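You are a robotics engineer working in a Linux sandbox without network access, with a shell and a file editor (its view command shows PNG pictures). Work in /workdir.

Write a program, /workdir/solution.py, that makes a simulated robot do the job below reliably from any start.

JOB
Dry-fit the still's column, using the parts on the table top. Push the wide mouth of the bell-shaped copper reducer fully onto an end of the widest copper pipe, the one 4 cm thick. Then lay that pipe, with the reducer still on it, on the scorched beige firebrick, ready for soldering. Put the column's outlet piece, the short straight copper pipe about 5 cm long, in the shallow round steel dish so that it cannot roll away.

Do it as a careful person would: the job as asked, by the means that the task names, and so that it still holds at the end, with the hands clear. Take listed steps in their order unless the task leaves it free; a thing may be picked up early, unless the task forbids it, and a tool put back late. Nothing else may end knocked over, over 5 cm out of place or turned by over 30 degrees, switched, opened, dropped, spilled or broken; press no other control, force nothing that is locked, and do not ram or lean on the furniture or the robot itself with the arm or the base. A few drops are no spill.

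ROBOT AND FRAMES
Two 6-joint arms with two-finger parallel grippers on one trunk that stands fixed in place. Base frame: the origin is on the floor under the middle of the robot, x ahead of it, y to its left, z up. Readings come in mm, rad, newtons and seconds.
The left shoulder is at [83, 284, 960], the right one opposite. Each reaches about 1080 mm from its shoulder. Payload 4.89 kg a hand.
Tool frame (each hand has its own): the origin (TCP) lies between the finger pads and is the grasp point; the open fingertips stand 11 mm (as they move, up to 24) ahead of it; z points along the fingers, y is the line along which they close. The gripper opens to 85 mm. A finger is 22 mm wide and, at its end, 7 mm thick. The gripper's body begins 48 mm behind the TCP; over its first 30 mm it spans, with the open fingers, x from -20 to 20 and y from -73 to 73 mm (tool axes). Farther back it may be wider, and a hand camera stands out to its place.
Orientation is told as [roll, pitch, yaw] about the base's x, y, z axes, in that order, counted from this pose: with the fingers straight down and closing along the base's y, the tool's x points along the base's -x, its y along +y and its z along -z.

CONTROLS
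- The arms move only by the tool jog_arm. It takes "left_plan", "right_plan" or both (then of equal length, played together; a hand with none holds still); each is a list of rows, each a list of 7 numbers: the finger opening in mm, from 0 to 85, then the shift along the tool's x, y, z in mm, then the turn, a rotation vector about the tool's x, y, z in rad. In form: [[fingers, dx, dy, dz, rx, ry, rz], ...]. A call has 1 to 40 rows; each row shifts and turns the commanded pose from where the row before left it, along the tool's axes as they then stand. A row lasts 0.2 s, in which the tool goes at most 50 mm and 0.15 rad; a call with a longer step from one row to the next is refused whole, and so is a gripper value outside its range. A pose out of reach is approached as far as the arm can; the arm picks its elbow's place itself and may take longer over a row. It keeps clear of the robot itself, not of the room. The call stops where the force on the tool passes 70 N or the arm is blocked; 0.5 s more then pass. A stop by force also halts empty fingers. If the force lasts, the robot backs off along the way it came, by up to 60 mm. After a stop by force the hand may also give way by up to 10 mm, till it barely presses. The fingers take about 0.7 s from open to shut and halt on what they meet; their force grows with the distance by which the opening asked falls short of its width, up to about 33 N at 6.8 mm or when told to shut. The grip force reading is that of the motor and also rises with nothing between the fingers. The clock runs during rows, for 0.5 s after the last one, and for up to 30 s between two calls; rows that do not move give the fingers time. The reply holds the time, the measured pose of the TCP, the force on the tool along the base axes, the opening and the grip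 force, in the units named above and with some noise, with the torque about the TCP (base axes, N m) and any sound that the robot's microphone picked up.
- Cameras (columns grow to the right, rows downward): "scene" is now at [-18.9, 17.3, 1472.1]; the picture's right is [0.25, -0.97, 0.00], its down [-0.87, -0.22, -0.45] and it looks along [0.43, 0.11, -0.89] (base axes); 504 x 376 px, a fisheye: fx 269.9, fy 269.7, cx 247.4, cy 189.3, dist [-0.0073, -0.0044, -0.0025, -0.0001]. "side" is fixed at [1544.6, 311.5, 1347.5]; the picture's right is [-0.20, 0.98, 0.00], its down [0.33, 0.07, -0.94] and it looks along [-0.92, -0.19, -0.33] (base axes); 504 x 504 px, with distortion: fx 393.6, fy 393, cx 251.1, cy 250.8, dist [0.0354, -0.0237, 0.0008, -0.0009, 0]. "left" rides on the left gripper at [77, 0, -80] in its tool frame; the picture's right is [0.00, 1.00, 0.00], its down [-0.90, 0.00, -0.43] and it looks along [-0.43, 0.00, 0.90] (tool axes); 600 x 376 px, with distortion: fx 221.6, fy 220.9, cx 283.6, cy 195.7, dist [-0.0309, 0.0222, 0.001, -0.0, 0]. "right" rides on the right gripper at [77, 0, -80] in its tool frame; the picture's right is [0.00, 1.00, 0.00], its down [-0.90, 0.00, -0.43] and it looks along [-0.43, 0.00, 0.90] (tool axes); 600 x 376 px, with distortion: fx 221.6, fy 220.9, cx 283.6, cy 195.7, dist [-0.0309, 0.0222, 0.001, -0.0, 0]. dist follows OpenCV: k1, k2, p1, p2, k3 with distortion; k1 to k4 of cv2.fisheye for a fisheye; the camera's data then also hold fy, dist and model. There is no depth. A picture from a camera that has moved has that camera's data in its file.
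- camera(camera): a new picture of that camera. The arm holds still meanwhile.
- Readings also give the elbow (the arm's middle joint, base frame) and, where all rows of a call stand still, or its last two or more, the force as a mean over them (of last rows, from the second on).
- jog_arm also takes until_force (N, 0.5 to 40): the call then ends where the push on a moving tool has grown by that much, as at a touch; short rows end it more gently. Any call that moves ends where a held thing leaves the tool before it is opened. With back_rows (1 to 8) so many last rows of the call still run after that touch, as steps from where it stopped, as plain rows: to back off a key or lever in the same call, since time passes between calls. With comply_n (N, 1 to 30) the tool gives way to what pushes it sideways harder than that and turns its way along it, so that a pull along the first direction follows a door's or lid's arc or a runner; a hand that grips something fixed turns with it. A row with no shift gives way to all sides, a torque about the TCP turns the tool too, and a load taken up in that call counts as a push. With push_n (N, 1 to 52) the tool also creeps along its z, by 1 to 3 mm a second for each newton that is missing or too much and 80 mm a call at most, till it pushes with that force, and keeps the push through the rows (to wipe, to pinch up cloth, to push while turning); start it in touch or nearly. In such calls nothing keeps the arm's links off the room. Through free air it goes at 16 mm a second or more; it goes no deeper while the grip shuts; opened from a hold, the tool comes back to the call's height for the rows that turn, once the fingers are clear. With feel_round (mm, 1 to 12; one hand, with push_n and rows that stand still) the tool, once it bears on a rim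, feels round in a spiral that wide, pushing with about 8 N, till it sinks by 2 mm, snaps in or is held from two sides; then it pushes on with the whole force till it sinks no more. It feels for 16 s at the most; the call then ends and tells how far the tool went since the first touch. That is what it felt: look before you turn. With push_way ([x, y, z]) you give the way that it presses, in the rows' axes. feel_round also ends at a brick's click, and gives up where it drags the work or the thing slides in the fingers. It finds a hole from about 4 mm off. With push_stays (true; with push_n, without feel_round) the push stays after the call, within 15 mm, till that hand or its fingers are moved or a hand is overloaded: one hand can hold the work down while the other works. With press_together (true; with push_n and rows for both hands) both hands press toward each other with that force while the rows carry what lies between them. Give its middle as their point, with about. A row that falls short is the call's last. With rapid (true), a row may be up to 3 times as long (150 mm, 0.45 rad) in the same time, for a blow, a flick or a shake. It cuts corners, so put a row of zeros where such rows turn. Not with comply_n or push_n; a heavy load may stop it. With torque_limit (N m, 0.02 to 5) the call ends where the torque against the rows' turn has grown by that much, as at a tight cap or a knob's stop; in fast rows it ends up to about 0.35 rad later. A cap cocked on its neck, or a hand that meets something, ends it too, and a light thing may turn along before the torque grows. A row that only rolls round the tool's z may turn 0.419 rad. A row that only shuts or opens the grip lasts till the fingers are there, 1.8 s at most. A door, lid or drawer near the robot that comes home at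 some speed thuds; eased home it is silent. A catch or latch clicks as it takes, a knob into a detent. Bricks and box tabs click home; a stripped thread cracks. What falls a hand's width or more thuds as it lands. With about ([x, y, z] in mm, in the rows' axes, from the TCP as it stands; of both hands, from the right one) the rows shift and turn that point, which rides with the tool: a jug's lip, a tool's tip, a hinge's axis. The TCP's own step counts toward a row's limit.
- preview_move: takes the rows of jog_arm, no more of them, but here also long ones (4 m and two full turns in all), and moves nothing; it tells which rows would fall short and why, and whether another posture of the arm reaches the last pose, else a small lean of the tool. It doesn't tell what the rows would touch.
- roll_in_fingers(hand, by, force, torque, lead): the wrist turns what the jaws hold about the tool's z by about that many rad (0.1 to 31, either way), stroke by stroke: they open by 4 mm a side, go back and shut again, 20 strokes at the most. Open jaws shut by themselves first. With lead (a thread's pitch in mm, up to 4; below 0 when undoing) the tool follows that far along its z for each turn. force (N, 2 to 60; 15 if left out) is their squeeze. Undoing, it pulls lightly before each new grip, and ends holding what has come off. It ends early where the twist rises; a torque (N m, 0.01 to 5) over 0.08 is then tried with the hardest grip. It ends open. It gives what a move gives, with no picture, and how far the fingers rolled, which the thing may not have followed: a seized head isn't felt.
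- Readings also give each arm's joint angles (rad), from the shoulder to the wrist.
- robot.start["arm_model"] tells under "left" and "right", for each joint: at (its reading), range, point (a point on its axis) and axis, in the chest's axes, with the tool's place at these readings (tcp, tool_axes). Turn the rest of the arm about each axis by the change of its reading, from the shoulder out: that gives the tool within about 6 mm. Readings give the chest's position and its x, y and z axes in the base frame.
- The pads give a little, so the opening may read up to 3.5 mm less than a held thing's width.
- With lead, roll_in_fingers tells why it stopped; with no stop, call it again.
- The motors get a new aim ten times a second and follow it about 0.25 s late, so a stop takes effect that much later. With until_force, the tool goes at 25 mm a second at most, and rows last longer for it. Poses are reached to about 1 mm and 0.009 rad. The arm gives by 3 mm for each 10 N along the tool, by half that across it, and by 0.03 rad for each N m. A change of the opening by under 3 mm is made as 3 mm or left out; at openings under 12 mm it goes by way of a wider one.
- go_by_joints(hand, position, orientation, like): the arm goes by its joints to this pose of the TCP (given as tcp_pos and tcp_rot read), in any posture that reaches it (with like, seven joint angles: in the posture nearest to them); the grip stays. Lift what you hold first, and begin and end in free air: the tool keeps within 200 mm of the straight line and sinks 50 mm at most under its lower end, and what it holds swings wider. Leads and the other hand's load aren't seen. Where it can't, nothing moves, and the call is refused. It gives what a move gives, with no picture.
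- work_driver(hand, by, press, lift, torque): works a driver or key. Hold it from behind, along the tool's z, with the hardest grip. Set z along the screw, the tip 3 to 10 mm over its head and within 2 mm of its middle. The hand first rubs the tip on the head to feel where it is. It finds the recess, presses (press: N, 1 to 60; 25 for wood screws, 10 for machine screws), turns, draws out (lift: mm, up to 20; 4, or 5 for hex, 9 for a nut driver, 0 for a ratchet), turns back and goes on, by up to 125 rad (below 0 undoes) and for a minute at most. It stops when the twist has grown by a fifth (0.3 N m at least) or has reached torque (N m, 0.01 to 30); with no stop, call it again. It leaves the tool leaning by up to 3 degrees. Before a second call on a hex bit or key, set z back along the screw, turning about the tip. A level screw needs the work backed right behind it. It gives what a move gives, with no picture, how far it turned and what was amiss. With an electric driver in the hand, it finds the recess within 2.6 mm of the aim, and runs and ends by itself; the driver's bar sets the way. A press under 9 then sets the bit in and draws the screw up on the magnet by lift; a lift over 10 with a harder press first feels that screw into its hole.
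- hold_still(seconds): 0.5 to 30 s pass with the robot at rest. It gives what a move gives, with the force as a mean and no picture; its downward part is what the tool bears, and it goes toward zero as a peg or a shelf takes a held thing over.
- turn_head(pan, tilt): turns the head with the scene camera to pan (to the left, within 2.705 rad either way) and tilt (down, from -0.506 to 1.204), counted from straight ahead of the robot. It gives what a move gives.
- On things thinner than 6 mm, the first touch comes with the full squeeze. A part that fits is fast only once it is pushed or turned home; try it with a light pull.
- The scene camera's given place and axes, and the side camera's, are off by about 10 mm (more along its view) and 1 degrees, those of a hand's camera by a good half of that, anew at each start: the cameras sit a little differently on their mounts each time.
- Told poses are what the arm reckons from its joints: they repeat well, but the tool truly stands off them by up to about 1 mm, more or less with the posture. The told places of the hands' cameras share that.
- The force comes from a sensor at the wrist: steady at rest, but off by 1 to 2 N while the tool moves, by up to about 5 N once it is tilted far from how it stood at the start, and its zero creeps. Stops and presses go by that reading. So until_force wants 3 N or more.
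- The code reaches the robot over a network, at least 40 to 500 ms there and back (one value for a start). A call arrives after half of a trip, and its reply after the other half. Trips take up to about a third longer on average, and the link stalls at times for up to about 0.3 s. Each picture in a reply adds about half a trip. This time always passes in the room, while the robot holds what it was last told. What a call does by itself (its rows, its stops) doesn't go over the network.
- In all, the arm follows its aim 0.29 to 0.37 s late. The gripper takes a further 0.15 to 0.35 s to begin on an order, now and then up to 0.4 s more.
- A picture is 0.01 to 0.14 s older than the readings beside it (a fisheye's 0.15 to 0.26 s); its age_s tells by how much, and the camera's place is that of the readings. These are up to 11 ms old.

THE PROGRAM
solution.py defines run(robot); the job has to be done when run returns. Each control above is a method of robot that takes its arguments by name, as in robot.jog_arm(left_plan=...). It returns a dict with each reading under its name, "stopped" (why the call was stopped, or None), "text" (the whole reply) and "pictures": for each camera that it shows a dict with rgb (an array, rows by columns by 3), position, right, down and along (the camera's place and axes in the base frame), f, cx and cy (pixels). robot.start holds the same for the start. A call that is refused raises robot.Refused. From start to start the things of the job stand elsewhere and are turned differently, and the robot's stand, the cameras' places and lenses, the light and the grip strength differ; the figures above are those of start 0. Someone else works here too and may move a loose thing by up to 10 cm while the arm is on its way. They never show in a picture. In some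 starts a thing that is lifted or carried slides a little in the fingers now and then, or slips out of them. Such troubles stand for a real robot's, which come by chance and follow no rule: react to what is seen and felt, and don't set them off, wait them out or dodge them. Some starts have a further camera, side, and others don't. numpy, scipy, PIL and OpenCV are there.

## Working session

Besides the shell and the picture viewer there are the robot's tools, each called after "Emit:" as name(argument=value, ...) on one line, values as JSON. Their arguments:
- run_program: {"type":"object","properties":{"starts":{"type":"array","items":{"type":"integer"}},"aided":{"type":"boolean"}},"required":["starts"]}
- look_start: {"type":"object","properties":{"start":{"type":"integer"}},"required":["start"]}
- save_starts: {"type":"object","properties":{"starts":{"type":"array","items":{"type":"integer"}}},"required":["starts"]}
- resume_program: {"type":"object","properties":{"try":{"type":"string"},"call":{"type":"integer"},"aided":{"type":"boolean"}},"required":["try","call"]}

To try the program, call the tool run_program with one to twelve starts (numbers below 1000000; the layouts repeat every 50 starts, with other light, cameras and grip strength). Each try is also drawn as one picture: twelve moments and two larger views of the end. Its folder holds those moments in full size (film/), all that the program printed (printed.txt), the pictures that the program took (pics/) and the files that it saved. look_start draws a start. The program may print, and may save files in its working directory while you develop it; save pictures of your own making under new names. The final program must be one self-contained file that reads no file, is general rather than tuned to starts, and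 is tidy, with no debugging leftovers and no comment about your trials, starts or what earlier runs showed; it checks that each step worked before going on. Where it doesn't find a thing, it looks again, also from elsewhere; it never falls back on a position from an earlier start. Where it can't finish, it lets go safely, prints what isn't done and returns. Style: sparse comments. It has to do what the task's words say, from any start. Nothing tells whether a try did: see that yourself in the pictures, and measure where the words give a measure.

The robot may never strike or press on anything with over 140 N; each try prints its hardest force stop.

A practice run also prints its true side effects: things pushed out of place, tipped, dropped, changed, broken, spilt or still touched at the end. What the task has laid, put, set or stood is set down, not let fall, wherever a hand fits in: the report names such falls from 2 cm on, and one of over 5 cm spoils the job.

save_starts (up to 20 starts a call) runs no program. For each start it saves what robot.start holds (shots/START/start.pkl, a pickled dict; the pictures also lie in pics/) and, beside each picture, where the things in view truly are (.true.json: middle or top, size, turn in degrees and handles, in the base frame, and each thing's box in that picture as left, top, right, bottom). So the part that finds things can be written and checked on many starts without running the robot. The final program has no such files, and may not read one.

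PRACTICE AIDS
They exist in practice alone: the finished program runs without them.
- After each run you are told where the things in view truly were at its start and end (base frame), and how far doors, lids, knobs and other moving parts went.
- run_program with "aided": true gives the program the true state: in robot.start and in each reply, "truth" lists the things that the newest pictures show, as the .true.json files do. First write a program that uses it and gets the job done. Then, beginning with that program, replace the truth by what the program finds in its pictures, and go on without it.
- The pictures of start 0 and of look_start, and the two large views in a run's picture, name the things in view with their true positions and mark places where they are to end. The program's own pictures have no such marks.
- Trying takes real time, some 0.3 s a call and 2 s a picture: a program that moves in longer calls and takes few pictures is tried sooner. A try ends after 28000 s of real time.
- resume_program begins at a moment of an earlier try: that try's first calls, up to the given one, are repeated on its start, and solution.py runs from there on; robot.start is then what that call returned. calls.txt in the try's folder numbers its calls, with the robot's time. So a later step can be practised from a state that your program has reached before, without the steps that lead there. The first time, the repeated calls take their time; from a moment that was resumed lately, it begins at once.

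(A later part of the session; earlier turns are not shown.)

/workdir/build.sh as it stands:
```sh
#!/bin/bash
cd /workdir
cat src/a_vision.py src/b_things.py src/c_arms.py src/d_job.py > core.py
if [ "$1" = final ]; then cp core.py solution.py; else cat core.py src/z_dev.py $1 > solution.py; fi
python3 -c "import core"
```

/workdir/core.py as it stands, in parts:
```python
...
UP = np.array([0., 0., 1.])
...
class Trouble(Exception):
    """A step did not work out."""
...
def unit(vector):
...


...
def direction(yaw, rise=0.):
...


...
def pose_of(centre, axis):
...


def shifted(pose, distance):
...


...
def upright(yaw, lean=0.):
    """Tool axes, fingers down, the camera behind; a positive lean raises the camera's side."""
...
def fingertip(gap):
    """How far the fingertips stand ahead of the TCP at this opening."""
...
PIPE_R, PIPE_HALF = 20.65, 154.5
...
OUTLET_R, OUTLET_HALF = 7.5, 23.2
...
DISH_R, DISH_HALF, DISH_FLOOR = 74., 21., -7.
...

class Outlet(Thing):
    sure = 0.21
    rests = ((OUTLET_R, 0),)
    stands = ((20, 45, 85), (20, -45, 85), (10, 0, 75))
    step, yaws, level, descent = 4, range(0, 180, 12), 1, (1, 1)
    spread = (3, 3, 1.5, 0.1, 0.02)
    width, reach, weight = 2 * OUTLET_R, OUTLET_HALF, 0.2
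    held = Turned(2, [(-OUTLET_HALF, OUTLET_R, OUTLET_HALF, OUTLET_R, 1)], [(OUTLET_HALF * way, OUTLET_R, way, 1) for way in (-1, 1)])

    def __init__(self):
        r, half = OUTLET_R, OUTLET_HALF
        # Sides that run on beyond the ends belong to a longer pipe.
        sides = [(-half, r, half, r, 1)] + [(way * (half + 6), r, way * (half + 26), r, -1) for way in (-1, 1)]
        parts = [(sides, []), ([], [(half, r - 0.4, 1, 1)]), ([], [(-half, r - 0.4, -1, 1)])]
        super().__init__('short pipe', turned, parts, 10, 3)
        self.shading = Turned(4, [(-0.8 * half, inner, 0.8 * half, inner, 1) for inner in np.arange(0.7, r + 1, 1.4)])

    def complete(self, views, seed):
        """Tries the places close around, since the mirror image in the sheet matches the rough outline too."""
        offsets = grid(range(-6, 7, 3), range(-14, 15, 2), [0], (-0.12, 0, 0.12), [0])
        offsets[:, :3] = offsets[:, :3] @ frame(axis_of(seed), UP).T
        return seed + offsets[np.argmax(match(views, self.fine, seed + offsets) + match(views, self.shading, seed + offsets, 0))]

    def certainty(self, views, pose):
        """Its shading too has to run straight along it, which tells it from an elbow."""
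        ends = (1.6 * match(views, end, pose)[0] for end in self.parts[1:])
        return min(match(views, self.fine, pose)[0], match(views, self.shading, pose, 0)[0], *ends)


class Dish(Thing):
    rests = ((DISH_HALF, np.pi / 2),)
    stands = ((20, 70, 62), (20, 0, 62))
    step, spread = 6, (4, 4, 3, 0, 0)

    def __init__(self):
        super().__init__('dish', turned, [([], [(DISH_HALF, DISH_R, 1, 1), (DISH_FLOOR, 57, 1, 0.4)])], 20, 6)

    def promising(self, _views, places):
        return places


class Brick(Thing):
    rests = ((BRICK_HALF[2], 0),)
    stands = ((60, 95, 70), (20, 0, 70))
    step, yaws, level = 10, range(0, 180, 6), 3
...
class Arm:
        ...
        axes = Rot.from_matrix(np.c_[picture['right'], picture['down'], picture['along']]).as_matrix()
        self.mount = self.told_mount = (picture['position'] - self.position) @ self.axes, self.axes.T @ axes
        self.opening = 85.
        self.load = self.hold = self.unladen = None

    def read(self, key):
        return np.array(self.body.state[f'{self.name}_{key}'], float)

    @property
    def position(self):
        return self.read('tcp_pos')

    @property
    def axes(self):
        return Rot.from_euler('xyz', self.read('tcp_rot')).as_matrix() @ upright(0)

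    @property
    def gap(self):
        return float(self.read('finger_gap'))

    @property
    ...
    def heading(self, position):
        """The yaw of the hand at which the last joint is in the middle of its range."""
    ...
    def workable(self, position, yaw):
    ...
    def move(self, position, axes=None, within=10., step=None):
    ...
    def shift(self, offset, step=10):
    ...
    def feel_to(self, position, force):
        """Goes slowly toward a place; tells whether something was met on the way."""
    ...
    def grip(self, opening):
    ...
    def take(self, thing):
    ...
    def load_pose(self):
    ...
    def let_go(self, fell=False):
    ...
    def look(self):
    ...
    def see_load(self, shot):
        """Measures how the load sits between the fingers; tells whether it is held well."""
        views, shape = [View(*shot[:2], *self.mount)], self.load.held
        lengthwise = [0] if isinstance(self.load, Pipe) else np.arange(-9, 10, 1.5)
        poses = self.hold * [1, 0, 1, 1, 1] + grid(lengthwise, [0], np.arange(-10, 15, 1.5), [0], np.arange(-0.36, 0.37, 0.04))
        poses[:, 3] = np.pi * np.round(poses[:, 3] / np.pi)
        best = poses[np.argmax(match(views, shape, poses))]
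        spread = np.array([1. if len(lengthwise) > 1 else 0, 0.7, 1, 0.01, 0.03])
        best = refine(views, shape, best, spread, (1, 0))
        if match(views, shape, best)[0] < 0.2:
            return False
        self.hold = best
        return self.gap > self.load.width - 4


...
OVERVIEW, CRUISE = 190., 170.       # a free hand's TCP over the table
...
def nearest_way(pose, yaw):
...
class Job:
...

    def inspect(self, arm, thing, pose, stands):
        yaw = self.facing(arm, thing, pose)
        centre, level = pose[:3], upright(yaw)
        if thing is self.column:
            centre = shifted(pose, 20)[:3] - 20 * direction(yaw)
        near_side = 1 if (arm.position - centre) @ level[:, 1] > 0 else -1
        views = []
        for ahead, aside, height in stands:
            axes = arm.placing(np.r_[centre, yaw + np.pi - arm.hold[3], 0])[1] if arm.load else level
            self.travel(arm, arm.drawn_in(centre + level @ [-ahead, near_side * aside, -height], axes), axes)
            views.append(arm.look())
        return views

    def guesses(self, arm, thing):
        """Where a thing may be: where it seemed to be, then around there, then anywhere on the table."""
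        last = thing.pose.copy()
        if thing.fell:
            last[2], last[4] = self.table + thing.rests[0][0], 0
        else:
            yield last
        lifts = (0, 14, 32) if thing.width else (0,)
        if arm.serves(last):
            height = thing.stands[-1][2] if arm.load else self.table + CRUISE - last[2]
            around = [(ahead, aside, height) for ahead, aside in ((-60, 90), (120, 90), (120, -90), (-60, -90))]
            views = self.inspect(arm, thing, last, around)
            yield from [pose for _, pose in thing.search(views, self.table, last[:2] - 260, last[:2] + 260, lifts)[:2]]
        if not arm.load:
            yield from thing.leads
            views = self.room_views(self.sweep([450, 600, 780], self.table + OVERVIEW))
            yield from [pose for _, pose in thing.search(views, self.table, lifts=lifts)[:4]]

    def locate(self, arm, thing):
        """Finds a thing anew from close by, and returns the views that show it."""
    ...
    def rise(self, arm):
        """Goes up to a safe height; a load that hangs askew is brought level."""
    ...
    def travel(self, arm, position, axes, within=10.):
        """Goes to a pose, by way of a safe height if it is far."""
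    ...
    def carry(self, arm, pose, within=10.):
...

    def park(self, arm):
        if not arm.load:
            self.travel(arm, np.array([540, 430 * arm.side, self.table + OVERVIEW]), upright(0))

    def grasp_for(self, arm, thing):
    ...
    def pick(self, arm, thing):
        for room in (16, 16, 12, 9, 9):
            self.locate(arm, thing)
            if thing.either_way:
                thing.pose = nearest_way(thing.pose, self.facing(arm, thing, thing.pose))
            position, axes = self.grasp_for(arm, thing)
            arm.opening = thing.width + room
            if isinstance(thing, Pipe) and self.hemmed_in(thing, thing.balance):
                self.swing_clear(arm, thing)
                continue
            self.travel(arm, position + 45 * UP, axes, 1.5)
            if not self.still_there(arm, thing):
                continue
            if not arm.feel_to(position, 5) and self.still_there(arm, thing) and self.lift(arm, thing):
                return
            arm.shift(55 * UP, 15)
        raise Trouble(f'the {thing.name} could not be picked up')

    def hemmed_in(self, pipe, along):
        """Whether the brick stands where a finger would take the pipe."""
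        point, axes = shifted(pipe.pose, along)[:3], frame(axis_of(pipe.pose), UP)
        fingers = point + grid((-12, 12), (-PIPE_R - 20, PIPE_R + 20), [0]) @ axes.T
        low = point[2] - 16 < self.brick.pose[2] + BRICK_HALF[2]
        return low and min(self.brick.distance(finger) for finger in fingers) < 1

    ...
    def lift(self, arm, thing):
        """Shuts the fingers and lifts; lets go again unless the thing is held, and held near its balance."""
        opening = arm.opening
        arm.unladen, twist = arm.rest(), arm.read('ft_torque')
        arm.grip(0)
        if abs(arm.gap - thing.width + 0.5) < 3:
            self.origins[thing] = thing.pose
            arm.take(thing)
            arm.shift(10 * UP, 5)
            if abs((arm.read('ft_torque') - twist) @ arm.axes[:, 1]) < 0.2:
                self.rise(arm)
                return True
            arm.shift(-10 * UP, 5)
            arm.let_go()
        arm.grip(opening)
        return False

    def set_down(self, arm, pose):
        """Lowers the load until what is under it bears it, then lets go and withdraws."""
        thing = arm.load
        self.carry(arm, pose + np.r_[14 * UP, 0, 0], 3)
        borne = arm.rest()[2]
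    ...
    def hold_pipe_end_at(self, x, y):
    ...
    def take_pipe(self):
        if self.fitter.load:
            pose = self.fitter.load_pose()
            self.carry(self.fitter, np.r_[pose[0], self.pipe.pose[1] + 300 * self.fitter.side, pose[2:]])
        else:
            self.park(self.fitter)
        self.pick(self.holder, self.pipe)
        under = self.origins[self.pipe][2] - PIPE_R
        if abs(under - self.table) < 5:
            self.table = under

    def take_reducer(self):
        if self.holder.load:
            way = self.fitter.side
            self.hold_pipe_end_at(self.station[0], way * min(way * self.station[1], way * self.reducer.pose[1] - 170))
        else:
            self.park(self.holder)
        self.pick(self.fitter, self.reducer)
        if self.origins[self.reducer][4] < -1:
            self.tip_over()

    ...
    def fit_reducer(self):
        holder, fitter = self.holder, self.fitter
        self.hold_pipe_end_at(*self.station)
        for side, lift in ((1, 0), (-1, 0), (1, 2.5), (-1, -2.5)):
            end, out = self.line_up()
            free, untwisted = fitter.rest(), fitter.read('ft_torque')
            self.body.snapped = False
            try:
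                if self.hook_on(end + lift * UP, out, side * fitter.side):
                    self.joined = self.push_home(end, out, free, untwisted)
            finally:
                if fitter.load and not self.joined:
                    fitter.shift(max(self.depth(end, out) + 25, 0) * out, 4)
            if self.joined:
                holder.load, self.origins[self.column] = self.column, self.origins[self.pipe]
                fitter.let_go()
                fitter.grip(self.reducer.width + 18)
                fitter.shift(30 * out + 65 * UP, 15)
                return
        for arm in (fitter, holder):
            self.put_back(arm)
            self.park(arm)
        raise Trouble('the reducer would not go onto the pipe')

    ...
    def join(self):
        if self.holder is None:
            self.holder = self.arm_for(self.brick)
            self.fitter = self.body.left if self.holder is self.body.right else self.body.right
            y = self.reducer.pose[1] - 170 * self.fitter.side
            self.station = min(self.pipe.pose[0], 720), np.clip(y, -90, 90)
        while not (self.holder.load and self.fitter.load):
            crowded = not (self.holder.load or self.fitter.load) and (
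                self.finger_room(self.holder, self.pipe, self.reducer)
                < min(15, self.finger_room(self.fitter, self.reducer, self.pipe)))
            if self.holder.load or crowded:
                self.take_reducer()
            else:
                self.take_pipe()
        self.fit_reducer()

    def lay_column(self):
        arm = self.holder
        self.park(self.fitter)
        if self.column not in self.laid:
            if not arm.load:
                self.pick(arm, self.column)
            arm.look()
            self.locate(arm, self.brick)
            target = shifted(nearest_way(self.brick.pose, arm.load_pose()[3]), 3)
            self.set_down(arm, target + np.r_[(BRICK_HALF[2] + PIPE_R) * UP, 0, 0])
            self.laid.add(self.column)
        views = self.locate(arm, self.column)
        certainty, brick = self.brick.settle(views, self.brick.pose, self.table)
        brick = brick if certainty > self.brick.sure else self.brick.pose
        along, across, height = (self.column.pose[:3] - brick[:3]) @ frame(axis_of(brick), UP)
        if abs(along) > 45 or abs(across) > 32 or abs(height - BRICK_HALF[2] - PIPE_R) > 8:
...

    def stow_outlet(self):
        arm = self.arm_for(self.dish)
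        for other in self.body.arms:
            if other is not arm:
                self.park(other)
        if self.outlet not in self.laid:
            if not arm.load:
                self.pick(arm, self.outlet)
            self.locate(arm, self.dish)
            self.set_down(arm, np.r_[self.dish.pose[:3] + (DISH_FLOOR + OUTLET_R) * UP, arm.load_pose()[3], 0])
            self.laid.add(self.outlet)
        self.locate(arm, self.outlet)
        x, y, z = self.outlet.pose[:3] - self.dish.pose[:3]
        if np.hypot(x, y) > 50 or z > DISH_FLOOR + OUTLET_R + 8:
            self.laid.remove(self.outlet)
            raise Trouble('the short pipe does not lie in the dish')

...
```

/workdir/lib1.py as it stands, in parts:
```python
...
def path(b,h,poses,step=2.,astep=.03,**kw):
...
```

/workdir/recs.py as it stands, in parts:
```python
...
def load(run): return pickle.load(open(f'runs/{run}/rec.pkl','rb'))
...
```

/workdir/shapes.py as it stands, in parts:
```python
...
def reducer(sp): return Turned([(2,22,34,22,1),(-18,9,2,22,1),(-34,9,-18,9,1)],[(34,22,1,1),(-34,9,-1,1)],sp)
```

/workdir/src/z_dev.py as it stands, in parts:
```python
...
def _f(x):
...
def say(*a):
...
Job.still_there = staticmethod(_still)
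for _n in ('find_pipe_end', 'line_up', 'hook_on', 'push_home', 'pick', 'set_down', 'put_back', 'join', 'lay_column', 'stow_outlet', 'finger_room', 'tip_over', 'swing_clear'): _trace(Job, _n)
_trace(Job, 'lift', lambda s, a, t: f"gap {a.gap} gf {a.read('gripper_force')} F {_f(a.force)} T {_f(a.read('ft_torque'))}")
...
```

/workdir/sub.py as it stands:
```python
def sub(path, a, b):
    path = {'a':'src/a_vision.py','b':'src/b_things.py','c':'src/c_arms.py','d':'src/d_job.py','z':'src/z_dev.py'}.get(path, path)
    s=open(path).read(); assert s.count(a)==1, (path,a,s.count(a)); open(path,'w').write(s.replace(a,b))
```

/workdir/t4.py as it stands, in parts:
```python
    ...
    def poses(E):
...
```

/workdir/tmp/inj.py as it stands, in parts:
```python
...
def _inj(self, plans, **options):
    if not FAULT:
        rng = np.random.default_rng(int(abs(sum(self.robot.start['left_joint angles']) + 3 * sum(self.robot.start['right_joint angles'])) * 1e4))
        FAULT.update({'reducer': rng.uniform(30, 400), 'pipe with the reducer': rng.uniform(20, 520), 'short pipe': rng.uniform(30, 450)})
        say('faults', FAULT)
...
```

View /workdir/runs/021_start10/film.png

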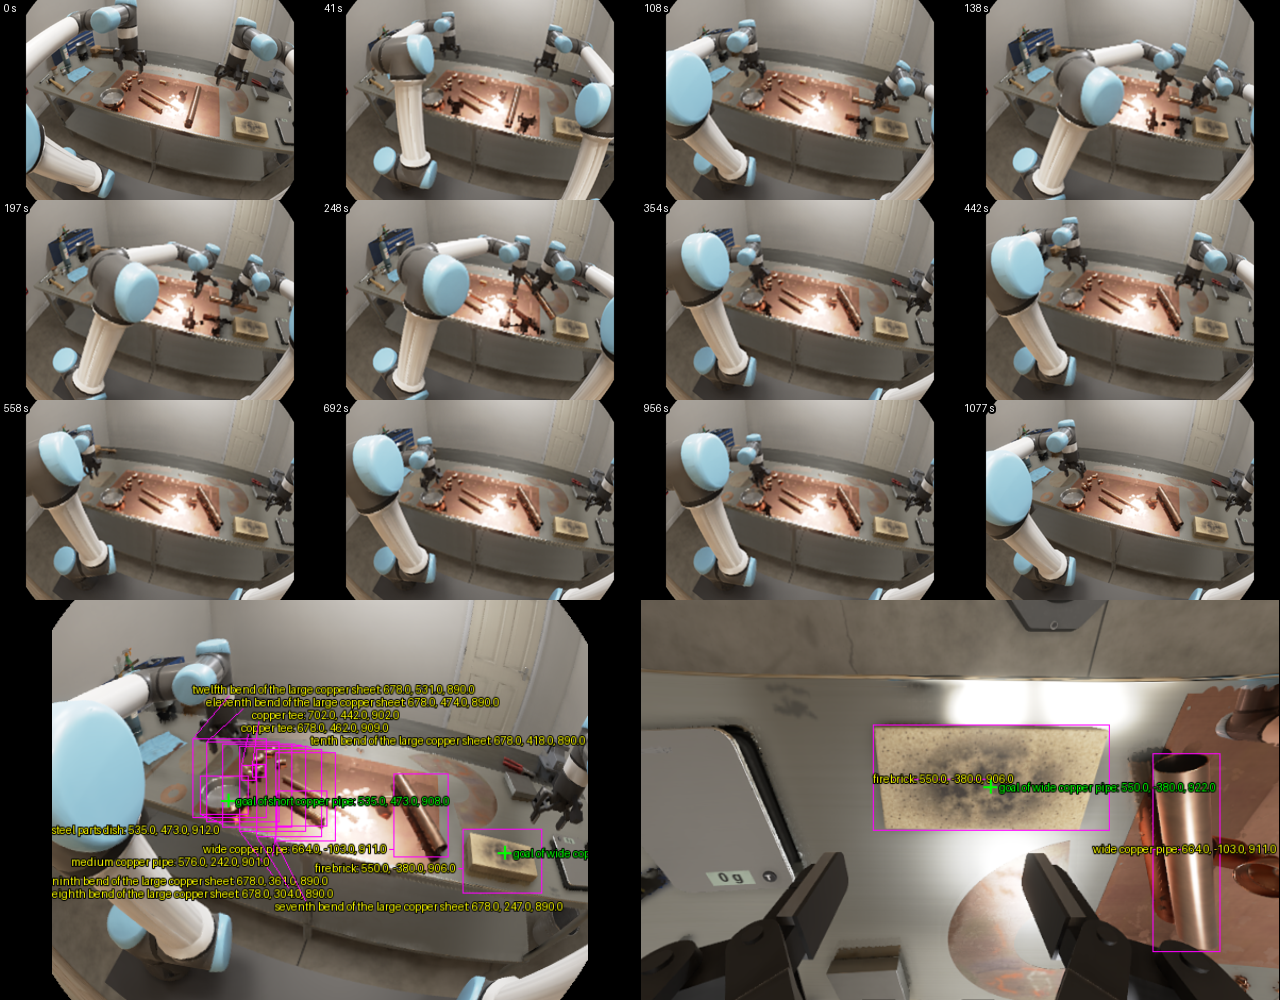

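```bash
cd /workdir && grep -n "shot\|settle short" runs/021_start10/log.txt | awk '$2>325 && $2<420' | cut -c1-110 | head -50; cat t8.py
```

```text
131: 334.3   159   shot 55 left [648.9, 448.4, 980.8]
132: 336.0   159   shot 56 left [564.9, 480.9, 979.8]
133: 337.5   160   shot 57 left [604.2, 454.6, 970.3]
134: 337.5   160 settle short pipe 0.16 [600.7, 444.0, 899.3, 76.5, 3.2] [0.22, 0.29, 0.16, 0.1] red 0.12
136: 343.5   164   shot 58 left [648.4, 454.0, 984.2]
137: 345.2   164   shot 59 left [561.3, 474.5, 983.8]
138: 346.7   164   shot 60 left [602.8, 453.0, 974.5]
139: 346.7   165 settle short pipe 0.24 [600.5, 444.1, 899.3, 74.6, 0.3] [0.24, 0.28, 0.17, 0.18] red 0.13
141: 348.9   165   shot 61 left [600.2, 444.2, 962.7]
145: 355.3   165   shot 62 left [562.2, 475.7, 983.9]
146: 357.2   165   shot 63 left [649.9, 450.9, 983.6]
147: 358.7   165   shot 64 left [602.8, 454.0, 973.8]
148: 358.7   165 settle short pipe 0.20 [600.7, 443.8, 899.3, 75.5, 0.3] [0.25, 0.3, 0.13, 0.2] red 0.13
150: 364.8   170   shot 65 left [562.5, 475.3, 984.5]
151: 366.5   170   shot 66 left [649.5, 451.4, 983.2]
152: 368.0   170   shot 67 left [602.6, 453.1, 973.8]
153: 368.0   170 settle short pipe 0.18 [600.3, 444.0, 898.7, 76.1, 2.1] [0.24, 0.29, 0.11, 0.18] red 0.13
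155: 374.5   175   shot 68 left [648.9, 452.3, 984.5]
156: 376.2   175   shot 69 left [561.4, 475.1, 983.1]
157: 377.7   175   shot 70 left [603.0, 453.2, 973.8]
158: 377.7   176 settle short pipe 0.23 [600.4, 444.1, 898.7, 74.4, 1.7] [0.23, 0.28, 0.14, 0.17] red 0.12
160: 379.3   176   shot 71 left [600.8, 445.2, 963.0]
164: 385.9   176   shot 72 left [562.9, 475.3, 983.0]
165: 387.8   176   shot 73 left [648.8, 451.2, 984.1]
166: 389.3   176   shot 74 left [603.4, 454.0, 973.5]
167: 389.3   176 settle short pipe 0.12 [601.0, 444.3, 899.4, 74.5, 2.2] [0.23, 0.28, 0.08, 0.18] red 0.13
169: 395.3   180   shot 75 left [670.4, 360.9, 1059.6]
170: 397.4   180   shot 76 left [719.0, 535.5, 1059.1]
171: 399.5   180   shot 77 left [545.5, 583.1, 1058.9]
172: 401.6   180   shot 78 left [498.2, 411.2, 1058.8]
174: 410.0   187   shot 79 left [564.8, 476.2, 984.9]
175: 411.9   187   shot 80 left [650.4, 448.9, 985.9]
176: 413.4   187   shot 81 left [604.4, 452.7, 975.0]
177: 413.4   188 settle short pipe 0.08 [600.6, 444.3, 898.4, 76.1, 3.5] [0.22, 0.29, 0.05, 0.15] red 0.13
448:1002.4   359   shot 253 left [452.0, 449.3, 1078.3]
449:1002.4   359   shot 254 right [450.7, -150.9, 1080.5]
450:1005.4   359   shot 255 left [598.4, 450.6, 1079.5]
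451:1005.4   359   shot 256 right [598.7, -149.1, 1079.2]
452:1009.0   359   shot 257 left [600.3, 151.7, 1078.2]
453:1009.0   359   shot 258 right [601.5, -448.1, 1079.1]
454:1012.0   359   shot 259 left [778.9, 148.3, 1080.6]
455:1012.0   359   shot 260 right [778.3, -452.6, 1079.9]
456:1014.7   359   shot 261 left [780.0, 450.4, 1080.2]
457:1014.7   360   shot 262 right [779.8, -149.8, 1080.2]
459:1035.0   375   shot 263 left [540.7, 434.1, 1015.7]
460:1036.7   375   shot 264 left [522.6, 346.3, 1015.1]
461:1038.1   375   shot 265 left [523.1, 392.8, 1005.4]
462:1038.1   376 settle short pipe 0.01 [506.6, 393.1, 928.0, 171.9, -4.4] [0.12, 0.19, 0.02, 0.01] red 0.13
464:1046.4   379   shot 266 left [428.8, 616.0, 1016.6]
465:1048.1   379   shot 267 left [463.1, 700.1, 1016.8]
import sys
from recs import *
R=load(sys.argv[1]); ids=[int(a) for a in sys.argv[2].split(',')]
ims=[]
for i in ids:
    im=R[i]['rgb'].copy(); cv2.putText(im,f"{i} t={R[i]['t']}",(5,18),0,0.6,(255,255,0),2); ims.append(im)
save(ims,'tmp/a.png',3 if len(ims)>4 else 2, 0.8 if len(ims)>4 else 1)
```

```bash
cd /workdir && python3 t8.py 021_start10 58,59,60,61
```

```text
(no output)
```

View /workdir/tmp/a.png

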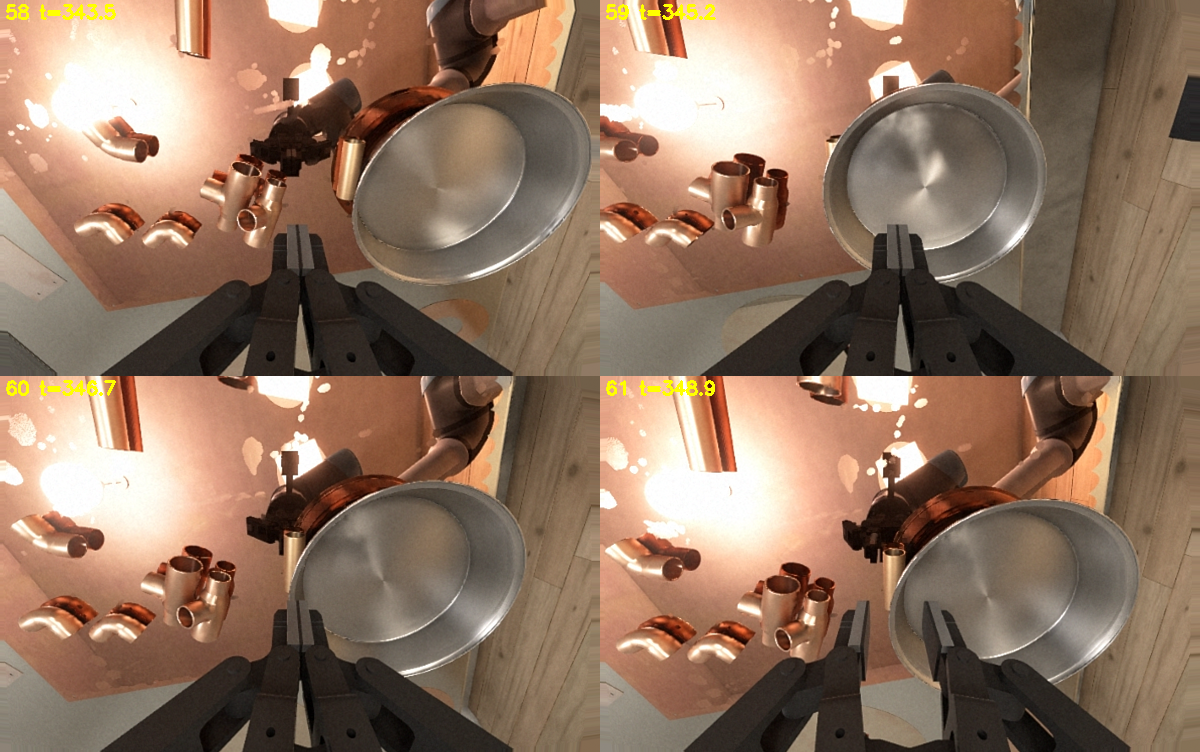

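```bash
cd /workdir && cp core.py tmp/core_020.py && cat > tmp/ed1.py <<'E'
import sys; sys.path.insert(0,'/workdir')
from sub import sub
sub('b', """class Outlet(Thing):
    sure = 0.21""", """class Outlet(Thing):
    sure = 0.18""")
sub('b', "stands = ((20, 70, 62), (20, 0, 62))", "stands = ((15, 30, 62), (15, -30, 62))")
sub('b', """6)

    def promising(self, _views, places):
        return places


class Brick""", """6)

    def offset(self, pose):
        return (pose - self.pose)[:3] * [1, 1, 0]

    def holds(self, pose):
        return np.linalg.norm(self.offset(pose)) < 55 and pose[2] - self.pose[2] < DISH_FLOOR + OUTLET_R + 8

    def overhangs(self, pose):
        return 60 < np.linalg.norm(self.offset(pose)) < DISH_R + 12

    def promising(self, _views, places):
        return places


class Brick""")
sub('c', """    def read(self, key):""", """    @property
    def other(self):
        return self.body.left if self is self.body.right else self.body.right

    def read(self, key):""")
sub('c', "poses[:, 3] = np.pi * np.round(poses[:, 3] / np.pi)", "poses[:, 3] = np.pi / 2 * np.round(poses[:, 3] / (np.pi / 2))")
sub('d', """            centre = shifted(pose, 20)[:3] - 20 * direction(yaw)
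""", """            centre = shifted(pose, 20)[:3] - 20 * direction(yaw)
        elif thing is self.outlet and self.dish.overhangs(pose):
            centre = centre + 55 * unit(self.dish.offset(pose))
""")
sub('d', """            last[2], last[4] = self.table + thing.rests[0][0], 0
""", """            last[2], last[4] = self.table + thing.rests[0][0], 0
            arm.grip(thing.width + 16)
            self.rise(arm)
            arm.opening = 85.
""")
sub('d', """    def park(self, arm):
        if not arm.load:
            self.travel(arm, np.array([540, 430 * arm.side, self.table + OVERVIEW]), upright(0))
""", """    def park(self, arm, aside=430):
        if not arm.load:
            self.travel(arm, np.array([540, aside * arm.side, self.table + OVERVIEW]), upright(0))

    def make_way(self, arm, pose):
        \"\"\"Takes the other hand and its load away from a pose at which this one has to work.\"\"\"
        other, way = arm.other, arm.other.side
        if not other.load:
            self.park(other, max(430, way * pose[1] + 330))
        elif other is self.holder:
            self.hold_pipe_end_at(self.station[0], way * max(way * self.station[1], way * pose[1] + 170))
        else:
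            held = other.load_pose()
            self.carry(other, np.r_[held[0], way * max(way * held[1], way * pose[1] + 330), held[2:]])
""")
sub('d', """        for room in (16, 16, 12, 9, 9):
            self.locate(arm, thing)
            if thing.either_way:""", """        for room, side in ((16, 0), (16, 0), (12, 1), (9, 0), (9, -1)):
            self.locate(arm, thing)
            if thing is self.outlet and (side or self.dish.overhangs(thing.pose)):
                if self.take_by_ends(arm, side or 1):
                    return
                continue
            if thing.either_way:""")
sub('d', """    def hemmed_in(self, pipe, along):""", """    def take_by_ends(self, arm, side):
        \"\"\"Takes the short pipe when something lies along it, slanting in from the side away from the dish or toward it.\"\"\"
        thing, opening = self.outlet, 2 * OUTLET_HALF + 14
        away = direction(thing.pose[3] + np.pi / 2)
        away *= side * np.copysign(1, away @ self.dish.offset(thing.pose))
        yaw = nearest_way(pose_of(thing.pose[:3], away), arm.heading(thing.pose[:3]))[3]
        axes = upright(yaw, 0.4 * direction(yaw) @ away)
        position = thing.pose[:3] + 5 * away - fingertip(2 * OUTLET_HALF) * axes[:, 2]
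        arm.opening = opening
        self.travel(arm, position - 50 * axes[:, 2], axes, 1.5)
        if not arm.feel_to(position, 5):
            arm.grip(0)
            if abs(arm.gap - 2 * OUTLET_HALF) < 3:
                self.origins[thing] = thing.pose
                arm.take(thing)
            else:
                arm.grip(opening)
        arm.shift(-50 * axes[:, 2])
        return arm.load is thing

    def hemmed_in(self, pipe, along):""")
sub('d', """        arm.let_go()
        arm.grip(thing.width + 16)
        arm.shift(60 * UP, 15)

    def put_back(self, arm):
        if arm.load:
""", """        arm.let_go()
        arm.grip(arm.gap + 16)
        arm.shift(60 * UP, 15)

    def put_back(self, arm):
        if arm.load:
            self.make_way(arm, self.origins[arm.load])
""")
sub('d', """        if self.fitter.load:
            pose = self.fitter.load_pose()
            self.carry(self.fitter, np.r_[pose[0], self.pipe.pose[1] + 300 * self.fitter.side, pose[2:]])
        else:
            self.park(self.fitter)
        self.pick(self.holder, self.pipe)""", """        self.pick(self.holder, self.pipe)""")
sub('d', """        if self.holder.load:
            way = self.fitter.side
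            self.hold_pipe_end_at(self.station[0], way * min(way * self.station[1], way * self.reducer.pose[1] - 170))
        else:
            self.park(self.holder)
        self.pick(self.fitter, self.reducer)""", """        self.pick(self.fitter, self.reducer)""")
sub('d', """    def inspect(self, arm, thing, pose, stands):
        yaw""", """    def inspect(self, arm, thing, pose, stands):
        self.make_way(arm, pose)
        yaw""")
sub('d', """        for arm in (fitter, holder):
            self.put_back(arm)
            self.park(arm)
        raise""", """        for arm in (fitter, holder):
            self.put_back(arm)
        raise""")
sub('d', "self.fitter = self.body.left if self.holder is self.body.right else self.body.right", "self.fitter = self.holder.other")
sub('d', """        arm = self.holder
        self.park(self.fitter)
""", """        arm = self.holder
""")
sub('d', """        for other in self.body.arms:
            if other is not arm:
                self.park(other)
        if self.outlet not in self.laid:
            if not arm.load:
                self.pick(arm, self.outlet)
            self.locate(arm, self.dish)
            self.set_down(arm, np.r_[self.dish.pose[:3] + (DISH_FLOOR + OUTLET_R) * UP, arm.load_pose()[3], 0])
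            self.laid.add(self.outlet)
        self.locate(arm, self.outlet)
        x, y, z = self.outlet.pose[:3] - self.dish.pose[:3]
        if np.hypot(x, y) > 50 or z > DISH_FLOOR + OUTLET_R + 8:
            self.laid.remove(self.outlet)
""", """        if self.outlet not in self.laid and not arm.load:
            try:
                self.pick(arm, self.outlet)
            except Trouble:
                if self.outlet.fell or not self.dish.holds(self.outlet.pose):
                    raise
        if arm.load:
            self.locate(arm, self.dish)
            self.set_down(arm, np.r_[self.dish.pose[:3] + (DISH_FLOOR + OUTLET_R) * UP, arm.load_pose()[3], 0])
            self.laid.add(self.outlet)
        self.locate(arm, self.outlet)
        if not self.dish.holds(self.outlet.pose):
            self.laid.discard(self.outlet)
""")
sub('z', "'tip_over', 'swing_clear')", "'tip_over', 'swing_clear', 'take_by_ends')")
E
python3 tmp/ed1.py && ./build.sh && echo ok
```

```text
ok
```

```bash
cd /workdir && cat > tmp/ed2.py <<'E'
import sys; sys.path.insert(0,'/workdir')
from sub import sub
sub('d', """        if not arm.load:
            self.travel(arm, np.array([540, aside * arm.side, self.table + OVERVIEW]), upright(0))
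""", """        place = np.array([540, aside * arm.side, self.table + OVERVIEW])
        if not arm.load and np.linalg.norm(arm.position - place) > 15:
            self.travel(arm, place, upright(0))
""")
sub('d', """        if not other.load:
            self.park(other, max(430, way * pose[1] + 330))
        elif other is self.holder:
            self.hold_pipe_end_at(self.station[0], way * max(way * self.station[1], way * pose[1] + 170))
        else:
            held = other.load_pose()
            self.carry(other, np.r_[held[0], way * max(way * held[1], way * pose[1] + 330), held[2:]])
""", """        aside = way * pose[1] + 330
        if not other.load:
            self.park(other, max(aside, 430))
        elif way * other.position[1] > aside - 50:
            return
        elif other is self.holder:
            self.hold_pipe_end_at(self.station[0], way * max(way * self.station[1], aside - 160))
        else:
            held = other.load_pose()
            self.carry(other, np.r_[held[0], way * aside, held[2:]])
""")
E
python3 tmp/ed2.py
cat > tmp/inj2.py <<'E'


# ---- staged awkward places (dev only): the first load of each kind is laid somewhere awkward, then counted as fallen
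STAGE = {}
def _lose(job, arm):
    thing = arm.load
    STAGE[thing.name] = 0
    return thing
_pick = Job.pick
def _stage_pick(self, arm, thing):
    if not STAGE:
        k = int(abs(sum(self.body.robot.start['left_joint angles']) + 3 * sum(self.body.robot.start['right_joint angles'])) * 1e4)
        STAGE.update({'reducer': 1 + k % 2, 'short pipe': 1 + k // 2 % 3, 'column': 1 + k // 6 % 2}); say('TROUBLE stage', STAGE)
    _pick(self, arm, thing)
    mode = STAGE.get(thing.name, 0); STAGE[thing.name] = 0
    if thing is self.reducer and mode == 1:      # stand it on its mouth
        p = arm.load_pose(); yaw = arm.yaw()
        arm.move(arm.position + 20 * UP)
        self.set_down(arm, self.origins[thing]); 
        self.locate(arm, thing)
        pos, axes = shifted(thing.pose, 5)[:3] + 2 * UP, upright(yaw, 0.95)
        arm.opening = 62.
        self.travel(arm, pos + 45 * UP, axes, 1.5); arm.feel_to(pos, 5); arm.grip(0); arm.take(thing)
        arm.shift(70 * UP)
        axes = upright(yaw, 0.95 + np.pi / 2 - thing.pose[4] - np.pi) if 0 else upright(yaw, 0.95 - (np.pi / 2 + thing.pose[4]))
        arm.move(arm.position, axes); say('TROUBLE standing', _f(arm.load_pose()))
        arm.feel_to(arm.position - 80 * UP, 3.5)
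        arm.let_go(fell=True); arm.grip(64); arm.shift(60 * UP)
        raise Trouble('staged: reducer stands')
    if thing is self.reducer and mode == 2:      # force a poor hold of the pipe
        self.hold_pipe_end_at(*self.station)
        self.put_back(self.holder)
        raise Trouble('staged: pipe put back')
    if thing is self.outlet and mode:
        if mode == 1:
            self.locate(arm, self.dish); a = -0.5
            target = np.r_[self.dish.pose[:2] + 71.5 * direction(a)[:2], self.table + OUTLET_R, a + np.pi / 2, 0]; push = -direction(a)
        elif mode == 2:
            self.locate(arm, self.dish); a = 2.0
            target = np.r_[self.dish.pose[:2] + 46 * direction(a)[:2], self.dish.pose[2] + DISH_FLOOR + OUTLET_R, a + np.pi / 2, 0]; push = direction(a)
        else:   # beside the thin pipe
            o = self.origins[thing][:3] + [-176, -26, 0]; a = np.radians(68)
            target = np.r_[o + 90 * direction(a) + 15.5 * direction(a - np.pi / 2), a, 0]; push = -direction(a - np.pi / 2)
        target = nearest_way(target, arm.load_pose()[3])
        self.set_down(arm, target - np.r_[32 * push, 0, 0])
        yaw = arm.yaw(); arm.grip(0)
        lean = Rot.from_rotvec((0.4 if mode == 1 else 0) * np.cross(push, UP)).as_matrix(); axes = lean @ upright(yaw)
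        back = target[:3] - 55 * push - 21 * axes[:, 2]
        arm.move(back + 50 * UP, axes); arm.feel_to(back, 4); arm.feel_to(back + 41 * push, 4); arm.shift(-15 * push); arm.shift(60 * UP)
        thing.fell = True
        raise Trouble(f'staged: outlet {mode}')
Job.pick = _stage_pick
_lay = Job.lay_column
def _stage_lay(self):
    mode = STAGE.get('column', 0); STAGE['column'] = 0
    if mode:
        arm = self.holder
        arm.look(); self.locate(arm, self.brick)
        target = nearest_way(self.brick.pose, arm.load_pose()[3]) + [57 + 21 + 13, 30 * (mode - 1), PIPE_R - 16, 0, 0]
        self.carry(arm, target + np.r_[14 * UP, 0, 0], 3); arm.feel_to(arm.position - 36 * UP, 3.5); arm.shift(-2 * UP)
        arm.let_go(fell=True); arm.grip(arm.gap + 5); arm.shift(60 * UP)
        arm.grip(0); back = target[:3] + [40, 0, 20]
        arm.move(back + 50 * UP, upright(arm.yaw())); arm.feel_to(back, 4); arm.feel_to(back - [25, 0, 0], 4); arm.shift(np.array([10, 0, 0.])); arm.shift(60 * UP)
        raise Trouble('staged: column against the brick')
    _lay(self)
Job.lay_column = _stage_lay
E
./build.sh tmp/inj2.py && python3 - <<'E'
import pickle,glob
for d in sorted(glob.glob('/workdir/shots/*/start.pkl'), key=lambda s:int(s.split('/')[-2])):
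    s=pickle.load(open(d,'rb')); k=int(abs(sum(s['left_joint angles'])+3*sum(s['right_joint angles']))*1e4)
    print(d.split('/')[-2],(1+k%2,1+k//2%3,1+k//6%2),end='; ')
E
```

```text
0 (1, 1, 2); 1 (1, 3, 2); 2 (1, 1, 1); 3 (1, 3, 1); 4 (1, 3, 2); 5 (1, 3, 2); 6 (1, 2, 1); 7 (1, 1, 2); 8 (1, 2, 2); 9 (1, 2, 2); 10 (1, 2, 1); 11 (1, 3, 1); 12 (1, 1, 2); 13 (1, 2, 2); 14 (1, 1, 1); 15 (1, 1, 2); 16 (1, 1, 1); 17 (2, 1, 2); 18 (1, 2, 2); 19 (2, 1, 1); 20 (1, 3, 2); 21 (1, 3, 1); 22 (1, 3, 2); 23 (2, 2, 1); 24 (1, 1, 2); 25 (1, 3, 2); 26 (1, 2, 1); 27 (1, 3, 1); 28 (1, 3, 1); 29 (1, 3, 1); 30 (1, 2, 2); 31 (2, 3, 1); 32 (2, 3, 1); 33 (2, 3, 2); 34 (2, 3, 2); 35 (2, 3, 1); 36 (1, 2, 1); 37 (1, 2, 2); 38 (1, 1, 1); 39 (1, 2, 2); 
```

```bash
cd /workdir && python3 - <<'E'
s=open('tmp/inj2.py').read()
a=s.index("        p = arm.load_pose(); yaw = arm.yaw()"); b=s.index("        arm.feel_to(arm.position - 80 * UP, 3.5)")
s=s[:a]+"""        self.set_down(arm, self.origins[thing])
        yaw = arm.workable(thing.pose[:3], thing.pose[3])
        pos, axes = shifted(thing.pose, 15)[:3] + 2 * UP, upright(yaw, -0.45)
        arm.opening = 62.
        self.travel(arm, pos + 45 * UP, axes, 1.5); arm.feel_to(pos, 5); arm.grip(0); arm.take(thing)
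        arm.shift(60 * UP)
        arm.move(arm.position, upright(yaw, 1.05)); say('TROUBLE standing', _f(arm.load_pose()))
"""+s[b:]
s=s.replace("arm.let_go(fell=True); arm.grip(64); arm.shift(60 * UP)","arm.let_go(fell=True); arm.grip(70); arm.shift(90 * UP); arm.move(arm.position + 30 * UP, upright(yaw))")
open('tmp/inj2.py','w').write(s)
E
./build.sh tmp/inj2.py
```

```text
(no output)
```

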